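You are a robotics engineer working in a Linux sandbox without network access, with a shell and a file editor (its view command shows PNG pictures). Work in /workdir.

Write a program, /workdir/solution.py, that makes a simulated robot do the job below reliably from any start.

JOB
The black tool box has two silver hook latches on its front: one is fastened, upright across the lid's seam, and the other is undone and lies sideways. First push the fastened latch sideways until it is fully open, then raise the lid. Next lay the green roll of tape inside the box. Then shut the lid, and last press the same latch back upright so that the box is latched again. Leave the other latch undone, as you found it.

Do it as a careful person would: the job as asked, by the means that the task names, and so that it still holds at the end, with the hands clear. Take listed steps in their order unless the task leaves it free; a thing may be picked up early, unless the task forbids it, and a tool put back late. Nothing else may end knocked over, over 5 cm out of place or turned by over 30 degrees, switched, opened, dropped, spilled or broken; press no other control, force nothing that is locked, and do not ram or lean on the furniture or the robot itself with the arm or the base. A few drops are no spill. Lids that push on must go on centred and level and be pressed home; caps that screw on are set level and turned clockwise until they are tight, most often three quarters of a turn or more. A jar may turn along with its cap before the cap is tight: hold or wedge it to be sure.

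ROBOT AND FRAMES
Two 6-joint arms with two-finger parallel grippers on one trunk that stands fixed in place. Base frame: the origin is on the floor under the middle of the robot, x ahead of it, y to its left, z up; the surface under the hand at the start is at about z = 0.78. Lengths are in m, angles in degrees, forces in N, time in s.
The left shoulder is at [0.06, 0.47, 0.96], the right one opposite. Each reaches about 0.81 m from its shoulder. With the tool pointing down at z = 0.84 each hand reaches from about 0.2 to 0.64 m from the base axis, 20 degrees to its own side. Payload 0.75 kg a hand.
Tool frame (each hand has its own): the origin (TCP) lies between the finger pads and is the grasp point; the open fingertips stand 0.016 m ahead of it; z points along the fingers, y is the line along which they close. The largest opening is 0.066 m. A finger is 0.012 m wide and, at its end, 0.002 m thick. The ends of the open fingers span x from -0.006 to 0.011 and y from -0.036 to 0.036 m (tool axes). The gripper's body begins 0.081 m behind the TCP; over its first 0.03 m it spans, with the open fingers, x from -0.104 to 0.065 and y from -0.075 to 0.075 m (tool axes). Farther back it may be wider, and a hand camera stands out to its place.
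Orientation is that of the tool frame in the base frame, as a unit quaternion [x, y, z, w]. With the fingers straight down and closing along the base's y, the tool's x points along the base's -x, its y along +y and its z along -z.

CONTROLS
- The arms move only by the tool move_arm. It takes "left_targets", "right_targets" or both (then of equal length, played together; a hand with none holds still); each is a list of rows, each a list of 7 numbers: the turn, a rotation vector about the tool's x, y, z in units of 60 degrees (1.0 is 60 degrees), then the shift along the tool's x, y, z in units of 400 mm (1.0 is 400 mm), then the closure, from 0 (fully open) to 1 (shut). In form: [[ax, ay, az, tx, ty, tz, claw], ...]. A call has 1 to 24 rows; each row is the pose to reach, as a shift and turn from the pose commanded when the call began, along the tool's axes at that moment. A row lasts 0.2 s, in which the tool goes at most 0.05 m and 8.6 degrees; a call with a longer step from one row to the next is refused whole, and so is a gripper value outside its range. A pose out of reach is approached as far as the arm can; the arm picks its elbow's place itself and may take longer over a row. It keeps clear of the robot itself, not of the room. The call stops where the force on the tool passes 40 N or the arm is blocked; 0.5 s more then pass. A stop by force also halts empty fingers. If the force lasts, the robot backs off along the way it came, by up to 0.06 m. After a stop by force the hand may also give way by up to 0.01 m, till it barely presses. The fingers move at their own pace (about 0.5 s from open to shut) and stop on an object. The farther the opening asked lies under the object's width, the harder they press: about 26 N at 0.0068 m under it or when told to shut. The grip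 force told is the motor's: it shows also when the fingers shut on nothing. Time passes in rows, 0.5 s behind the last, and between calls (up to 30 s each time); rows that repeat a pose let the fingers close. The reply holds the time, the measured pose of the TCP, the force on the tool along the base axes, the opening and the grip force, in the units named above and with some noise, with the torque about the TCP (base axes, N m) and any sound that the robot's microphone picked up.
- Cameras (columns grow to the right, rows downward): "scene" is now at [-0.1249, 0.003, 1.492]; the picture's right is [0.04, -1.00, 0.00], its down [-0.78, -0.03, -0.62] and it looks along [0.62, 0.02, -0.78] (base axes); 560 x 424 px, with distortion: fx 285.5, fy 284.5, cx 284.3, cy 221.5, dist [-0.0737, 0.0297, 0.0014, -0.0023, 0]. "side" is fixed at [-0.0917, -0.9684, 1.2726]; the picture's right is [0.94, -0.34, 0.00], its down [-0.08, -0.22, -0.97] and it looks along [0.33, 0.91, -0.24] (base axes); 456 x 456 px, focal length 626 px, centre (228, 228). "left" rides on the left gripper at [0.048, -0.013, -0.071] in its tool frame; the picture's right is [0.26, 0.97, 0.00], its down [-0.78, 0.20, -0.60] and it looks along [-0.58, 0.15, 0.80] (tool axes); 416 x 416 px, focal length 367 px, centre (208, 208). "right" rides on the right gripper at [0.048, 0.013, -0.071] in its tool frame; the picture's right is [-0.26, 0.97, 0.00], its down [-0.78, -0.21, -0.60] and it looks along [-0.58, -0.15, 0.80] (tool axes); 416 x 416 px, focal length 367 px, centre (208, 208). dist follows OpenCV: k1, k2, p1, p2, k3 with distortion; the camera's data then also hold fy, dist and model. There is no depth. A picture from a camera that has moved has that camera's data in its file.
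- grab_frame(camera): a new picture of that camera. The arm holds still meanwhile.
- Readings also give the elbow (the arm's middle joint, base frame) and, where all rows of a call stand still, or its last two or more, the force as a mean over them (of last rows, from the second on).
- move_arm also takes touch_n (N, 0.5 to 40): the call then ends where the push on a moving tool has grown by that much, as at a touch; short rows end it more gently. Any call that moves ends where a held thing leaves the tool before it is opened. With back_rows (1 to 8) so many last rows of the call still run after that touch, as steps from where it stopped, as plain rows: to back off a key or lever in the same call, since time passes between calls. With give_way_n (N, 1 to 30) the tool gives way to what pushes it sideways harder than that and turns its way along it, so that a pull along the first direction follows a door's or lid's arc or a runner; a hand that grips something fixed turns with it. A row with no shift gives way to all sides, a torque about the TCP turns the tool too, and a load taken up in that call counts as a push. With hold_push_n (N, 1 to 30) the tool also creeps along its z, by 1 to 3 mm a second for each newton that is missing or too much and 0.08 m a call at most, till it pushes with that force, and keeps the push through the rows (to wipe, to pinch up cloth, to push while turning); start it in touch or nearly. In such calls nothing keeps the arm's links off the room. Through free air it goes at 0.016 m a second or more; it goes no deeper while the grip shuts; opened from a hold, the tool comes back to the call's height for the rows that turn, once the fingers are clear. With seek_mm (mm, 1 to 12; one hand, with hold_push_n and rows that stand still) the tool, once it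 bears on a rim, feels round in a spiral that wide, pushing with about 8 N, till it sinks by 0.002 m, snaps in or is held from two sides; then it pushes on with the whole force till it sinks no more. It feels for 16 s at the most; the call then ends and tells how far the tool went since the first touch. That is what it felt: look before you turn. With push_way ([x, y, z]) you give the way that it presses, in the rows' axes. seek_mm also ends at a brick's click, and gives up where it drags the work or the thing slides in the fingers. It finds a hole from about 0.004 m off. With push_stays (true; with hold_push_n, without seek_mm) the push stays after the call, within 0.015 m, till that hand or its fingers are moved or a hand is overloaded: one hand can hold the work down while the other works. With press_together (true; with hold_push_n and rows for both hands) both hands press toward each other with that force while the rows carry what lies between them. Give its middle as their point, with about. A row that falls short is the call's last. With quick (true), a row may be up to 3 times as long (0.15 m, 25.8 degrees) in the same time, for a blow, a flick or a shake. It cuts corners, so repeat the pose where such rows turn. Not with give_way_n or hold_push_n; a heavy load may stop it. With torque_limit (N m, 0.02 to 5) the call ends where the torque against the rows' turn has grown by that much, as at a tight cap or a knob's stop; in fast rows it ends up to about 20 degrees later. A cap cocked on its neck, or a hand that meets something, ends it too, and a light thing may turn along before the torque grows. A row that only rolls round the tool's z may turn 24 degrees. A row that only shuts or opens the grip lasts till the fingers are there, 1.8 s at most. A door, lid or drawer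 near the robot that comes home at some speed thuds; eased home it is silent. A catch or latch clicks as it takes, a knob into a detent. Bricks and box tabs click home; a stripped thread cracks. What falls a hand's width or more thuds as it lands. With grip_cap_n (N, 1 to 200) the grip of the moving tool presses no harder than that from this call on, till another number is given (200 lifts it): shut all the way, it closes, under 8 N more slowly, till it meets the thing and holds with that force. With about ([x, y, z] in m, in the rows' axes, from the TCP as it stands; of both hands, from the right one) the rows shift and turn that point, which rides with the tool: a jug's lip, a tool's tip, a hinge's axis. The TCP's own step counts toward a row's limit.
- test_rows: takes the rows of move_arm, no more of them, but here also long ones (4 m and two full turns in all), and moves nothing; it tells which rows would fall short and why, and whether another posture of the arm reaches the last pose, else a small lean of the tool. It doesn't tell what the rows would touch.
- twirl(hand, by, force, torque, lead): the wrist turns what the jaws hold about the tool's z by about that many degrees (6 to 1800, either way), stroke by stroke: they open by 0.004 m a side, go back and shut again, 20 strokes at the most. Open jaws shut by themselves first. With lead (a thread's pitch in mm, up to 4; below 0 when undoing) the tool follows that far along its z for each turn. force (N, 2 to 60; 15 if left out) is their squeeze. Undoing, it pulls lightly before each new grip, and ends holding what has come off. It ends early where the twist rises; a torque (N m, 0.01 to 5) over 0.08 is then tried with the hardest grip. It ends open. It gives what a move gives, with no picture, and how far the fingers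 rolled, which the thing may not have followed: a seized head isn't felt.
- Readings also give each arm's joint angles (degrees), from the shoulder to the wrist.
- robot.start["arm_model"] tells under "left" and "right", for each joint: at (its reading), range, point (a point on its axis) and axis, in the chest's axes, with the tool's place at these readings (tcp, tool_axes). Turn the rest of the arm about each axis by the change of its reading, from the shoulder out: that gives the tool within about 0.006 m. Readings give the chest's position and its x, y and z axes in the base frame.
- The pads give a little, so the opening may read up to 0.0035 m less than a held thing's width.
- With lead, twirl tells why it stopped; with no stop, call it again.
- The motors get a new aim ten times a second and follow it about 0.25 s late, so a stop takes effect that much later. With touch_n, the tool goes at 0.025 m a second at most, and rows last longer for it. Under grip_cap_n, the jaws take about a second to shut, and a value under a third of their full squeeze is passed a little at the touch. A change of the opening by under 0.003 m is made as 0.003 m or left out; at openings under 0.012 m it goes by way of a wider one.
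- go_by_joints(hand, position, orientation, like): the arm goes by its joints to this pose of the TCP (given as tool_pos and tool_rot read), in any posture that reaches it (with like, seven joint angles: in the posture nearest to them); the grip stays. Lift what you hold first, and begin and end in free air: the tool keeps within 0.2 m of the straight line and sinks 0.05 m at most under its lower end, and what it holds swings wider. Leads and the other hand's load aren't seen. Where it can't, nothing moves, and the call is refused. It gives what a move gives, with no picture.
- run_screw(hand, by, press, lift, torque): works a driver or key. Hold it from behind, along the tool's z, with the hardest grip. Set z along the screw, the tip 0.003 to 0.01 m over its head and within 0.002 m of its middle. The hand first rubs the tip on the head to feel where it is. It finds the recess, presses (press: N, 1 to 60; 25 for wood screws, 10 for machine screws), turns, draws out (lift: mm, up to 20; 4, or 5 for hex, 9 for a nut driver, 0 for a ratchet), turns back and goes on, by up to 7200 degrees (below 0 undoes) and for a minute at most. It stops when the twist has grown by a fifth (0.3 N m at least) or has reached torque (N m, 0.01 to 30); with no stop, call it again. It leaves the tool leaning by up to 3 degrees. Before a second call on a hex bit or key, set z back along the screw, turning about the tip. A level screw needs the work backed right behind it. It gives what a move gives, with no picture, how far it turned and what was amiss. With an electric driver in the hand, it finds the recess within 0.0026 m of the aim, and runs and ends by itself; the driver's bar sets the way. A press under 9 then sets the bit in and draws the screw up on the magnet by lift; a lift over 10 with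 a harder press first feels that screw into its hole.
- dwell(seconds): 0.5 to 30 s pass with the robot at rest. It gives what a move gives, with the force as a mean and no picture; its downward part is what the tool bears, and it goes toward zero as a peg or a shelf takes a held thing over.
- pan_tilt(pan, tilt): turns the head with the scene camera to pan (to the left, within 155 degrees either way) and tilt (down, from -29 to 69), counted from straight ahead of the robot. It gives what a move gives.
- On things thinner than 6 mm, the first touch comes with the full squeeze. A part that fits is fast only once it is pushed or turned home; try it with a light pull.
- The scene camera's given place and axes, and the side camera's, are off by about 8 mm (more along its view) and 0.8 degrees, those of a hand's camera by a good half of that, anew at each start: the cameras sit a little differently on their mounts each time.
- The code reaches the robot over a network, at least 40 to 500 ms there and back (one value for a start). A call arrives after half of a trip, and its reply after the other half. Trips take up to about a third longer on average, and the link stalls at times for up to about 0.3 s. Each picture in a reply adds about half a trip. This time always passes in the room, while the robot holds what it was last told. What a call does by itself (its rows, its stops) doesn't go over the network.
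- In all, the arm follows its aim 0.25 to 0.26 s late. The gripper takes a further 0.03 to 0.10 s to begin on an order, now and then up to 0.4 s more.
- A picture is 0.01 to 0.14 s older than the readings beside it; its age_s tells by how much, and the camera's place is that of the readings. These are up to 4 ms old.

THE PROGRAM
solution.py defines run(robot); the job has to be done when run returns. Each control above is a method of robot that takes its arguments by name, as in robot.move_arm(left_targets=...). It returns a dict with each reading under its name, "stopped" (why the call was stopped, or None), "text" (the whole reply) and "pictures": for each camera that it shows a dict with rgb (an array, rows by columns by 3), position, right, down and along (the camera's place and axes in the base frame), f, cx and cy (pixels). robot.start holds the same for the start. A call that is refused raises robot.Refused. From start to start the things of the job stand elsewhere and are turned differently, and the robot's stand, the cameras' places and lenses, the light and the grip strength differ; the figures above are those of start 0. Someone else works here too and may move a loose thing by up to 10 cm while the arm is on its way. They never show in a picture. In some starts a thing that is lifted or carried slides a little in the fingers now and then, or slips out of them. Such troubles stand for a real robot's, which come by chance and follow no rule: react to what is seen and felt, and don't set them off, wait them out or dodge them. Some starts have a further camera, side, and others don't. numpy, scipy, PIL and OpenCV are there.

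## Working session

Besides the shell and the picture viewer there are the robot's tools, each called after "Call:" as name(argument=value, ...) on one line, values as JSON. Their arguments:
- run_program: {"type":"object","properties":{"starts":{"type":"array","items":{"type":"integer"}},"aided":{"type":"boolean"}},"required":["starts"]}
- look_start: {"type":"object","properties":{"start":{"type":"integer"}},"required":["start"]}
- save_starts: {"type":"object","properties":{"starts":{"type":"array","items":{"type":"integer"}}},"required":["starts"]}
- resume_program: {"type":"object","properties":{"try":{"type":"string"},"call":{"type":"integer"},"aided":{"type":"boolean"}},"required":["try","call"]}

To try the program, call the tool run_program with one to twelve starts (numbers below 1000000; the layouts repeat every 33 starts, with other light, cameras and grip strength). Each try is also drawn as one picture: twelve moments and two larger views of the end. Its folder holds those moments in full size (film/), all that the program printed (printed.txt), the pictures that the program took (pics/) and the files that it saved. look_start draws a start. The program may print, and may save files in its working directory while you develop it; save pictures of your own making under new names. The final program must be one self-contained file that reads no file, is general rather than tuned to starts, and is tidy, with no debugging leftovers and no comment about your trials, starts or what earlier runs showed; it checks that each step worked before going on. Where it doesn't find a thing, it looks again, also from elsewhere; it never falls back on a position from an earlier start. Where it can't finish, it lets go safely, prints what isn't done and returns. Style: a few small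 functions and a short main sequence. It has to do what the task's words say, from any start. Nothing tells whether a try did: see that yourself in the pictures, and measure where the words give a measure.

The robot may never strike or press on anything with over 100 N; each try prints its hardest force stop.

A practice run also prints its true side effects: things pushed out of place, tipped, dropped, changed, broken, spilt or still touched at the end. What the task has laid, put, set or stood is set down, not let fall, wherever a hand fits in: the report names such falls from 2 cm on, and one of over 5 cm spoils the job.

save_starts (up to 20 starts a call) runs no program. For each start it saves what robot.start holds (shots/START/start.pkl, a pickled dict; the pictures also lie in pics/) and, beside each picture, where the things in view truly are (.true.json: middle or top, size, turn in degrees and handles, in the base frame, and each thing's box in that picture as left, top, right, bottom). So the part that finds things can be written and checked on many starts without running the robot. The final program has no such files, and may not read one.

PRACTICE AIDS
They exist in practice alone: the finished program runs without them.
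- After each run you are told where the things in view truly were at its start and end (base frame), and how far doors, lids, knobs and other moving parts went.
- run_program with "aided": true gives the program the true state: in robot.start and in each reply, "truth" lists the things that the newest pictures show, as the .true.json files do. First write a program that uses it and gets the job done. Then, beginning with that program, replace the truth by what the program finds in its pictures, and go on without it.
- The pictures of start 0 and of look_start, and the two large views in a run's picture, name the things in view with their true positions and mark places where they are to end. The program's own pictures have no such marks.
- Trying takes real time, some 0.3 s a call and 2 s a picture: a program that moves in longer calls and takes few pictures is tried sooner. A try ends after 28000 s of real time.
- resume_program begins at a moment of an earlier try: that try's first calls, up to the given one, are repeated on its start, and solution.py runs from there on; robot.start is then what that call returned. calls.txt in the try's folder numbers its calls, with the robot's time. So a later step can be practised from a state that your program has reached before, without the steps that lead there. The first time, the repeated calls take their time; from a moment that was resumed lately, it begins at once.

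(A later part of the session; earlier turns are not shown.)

```bash
cd /workdir && python3 - <<'E'
from PIL import Image, ImageDraw
rows = [('033_start1038', ['098_scene','100_right','102_right','110_scene']),
        ('033_start1041', ['099_scene','104_right','108_right','115_scene']),
        ('034_start1052', ['103_scene','108_right','111_right','118_scene']),
        ('034_start1054', ['098_scene','104_right','106_right','113_scene'])]
sheet = Image.new('RGB', (2*420+2*318, 4*318))
for r,(d,ps) in enumerate(rows):
    x = 0
    for p in ps:
        im = Image.open(f'runs/{d}/pics/{p}.png').convert('RGB')
        im = im.resize((420,318) if 'scene' in p else (318,318))
        ImageDraw.Draw(im).text((4,4), d[-4:]+' '+p, fill=(255,255,0))
        sheet.paste(im, (x, r*318)); x += im.width
sheet.save('/tmp/moved_check.png')
E
```

```text
(no output)
```

View /tmp/moved_check.png

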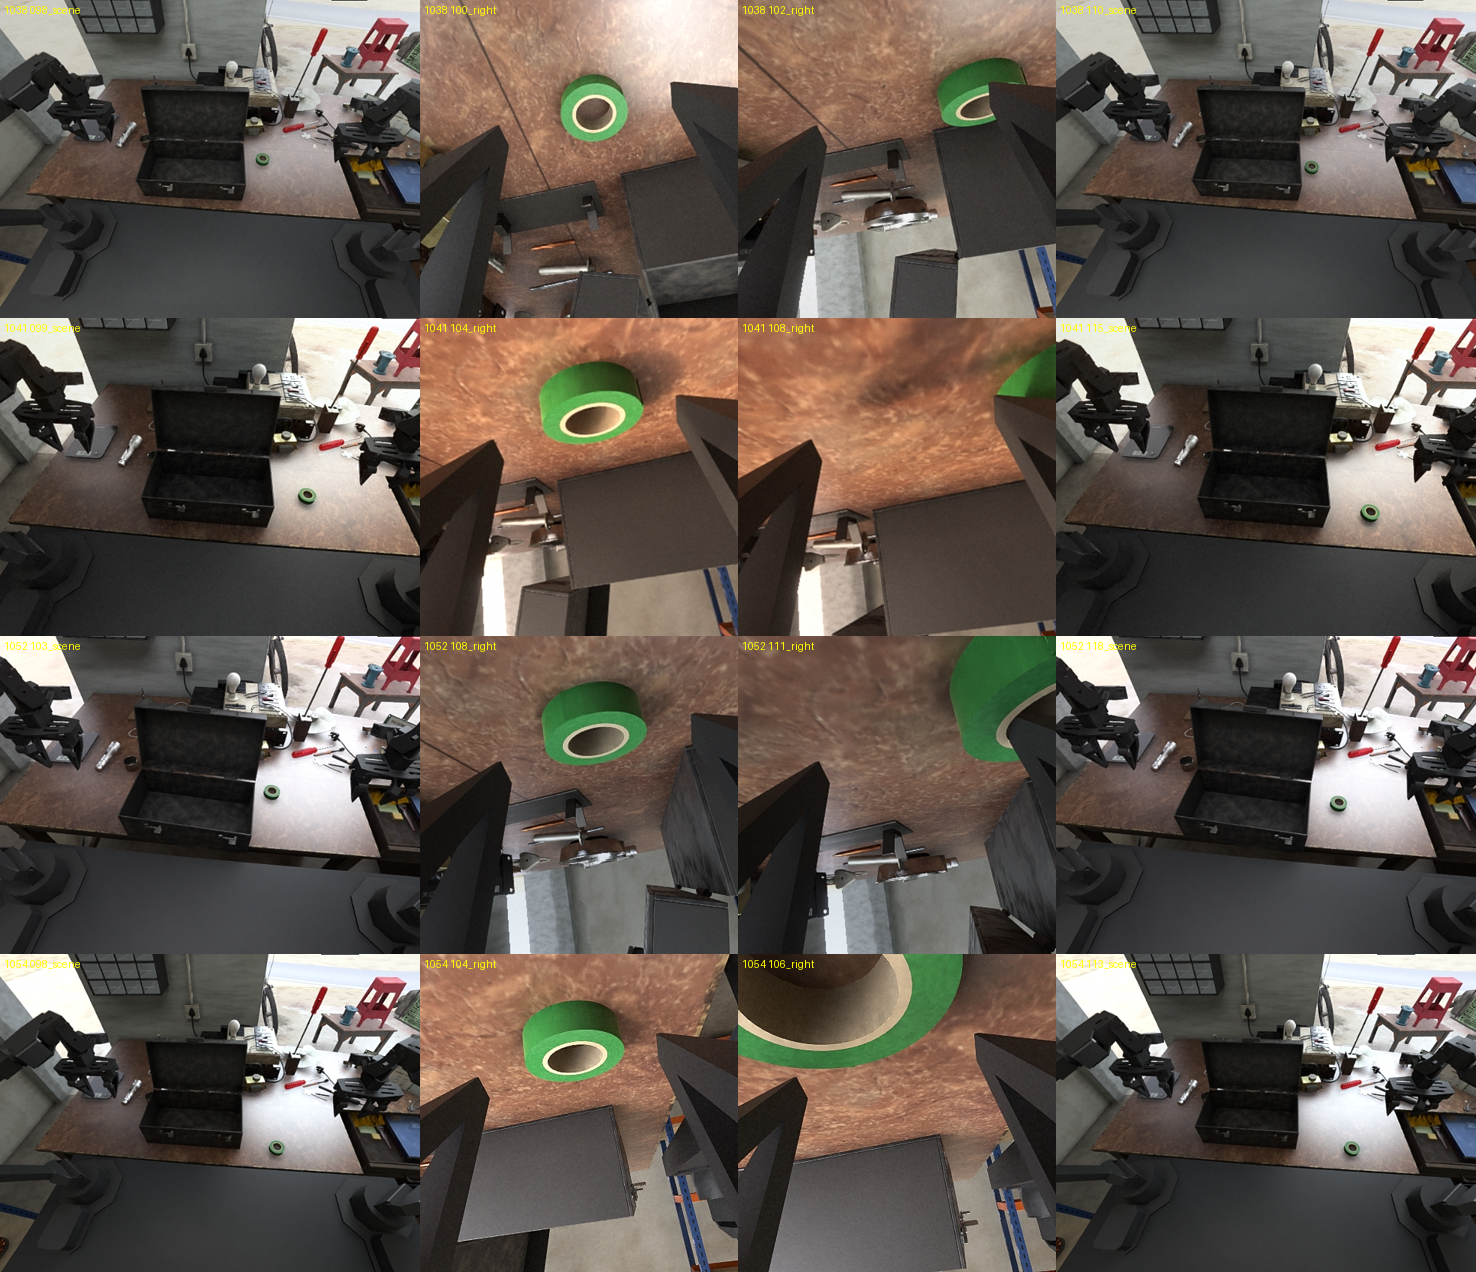

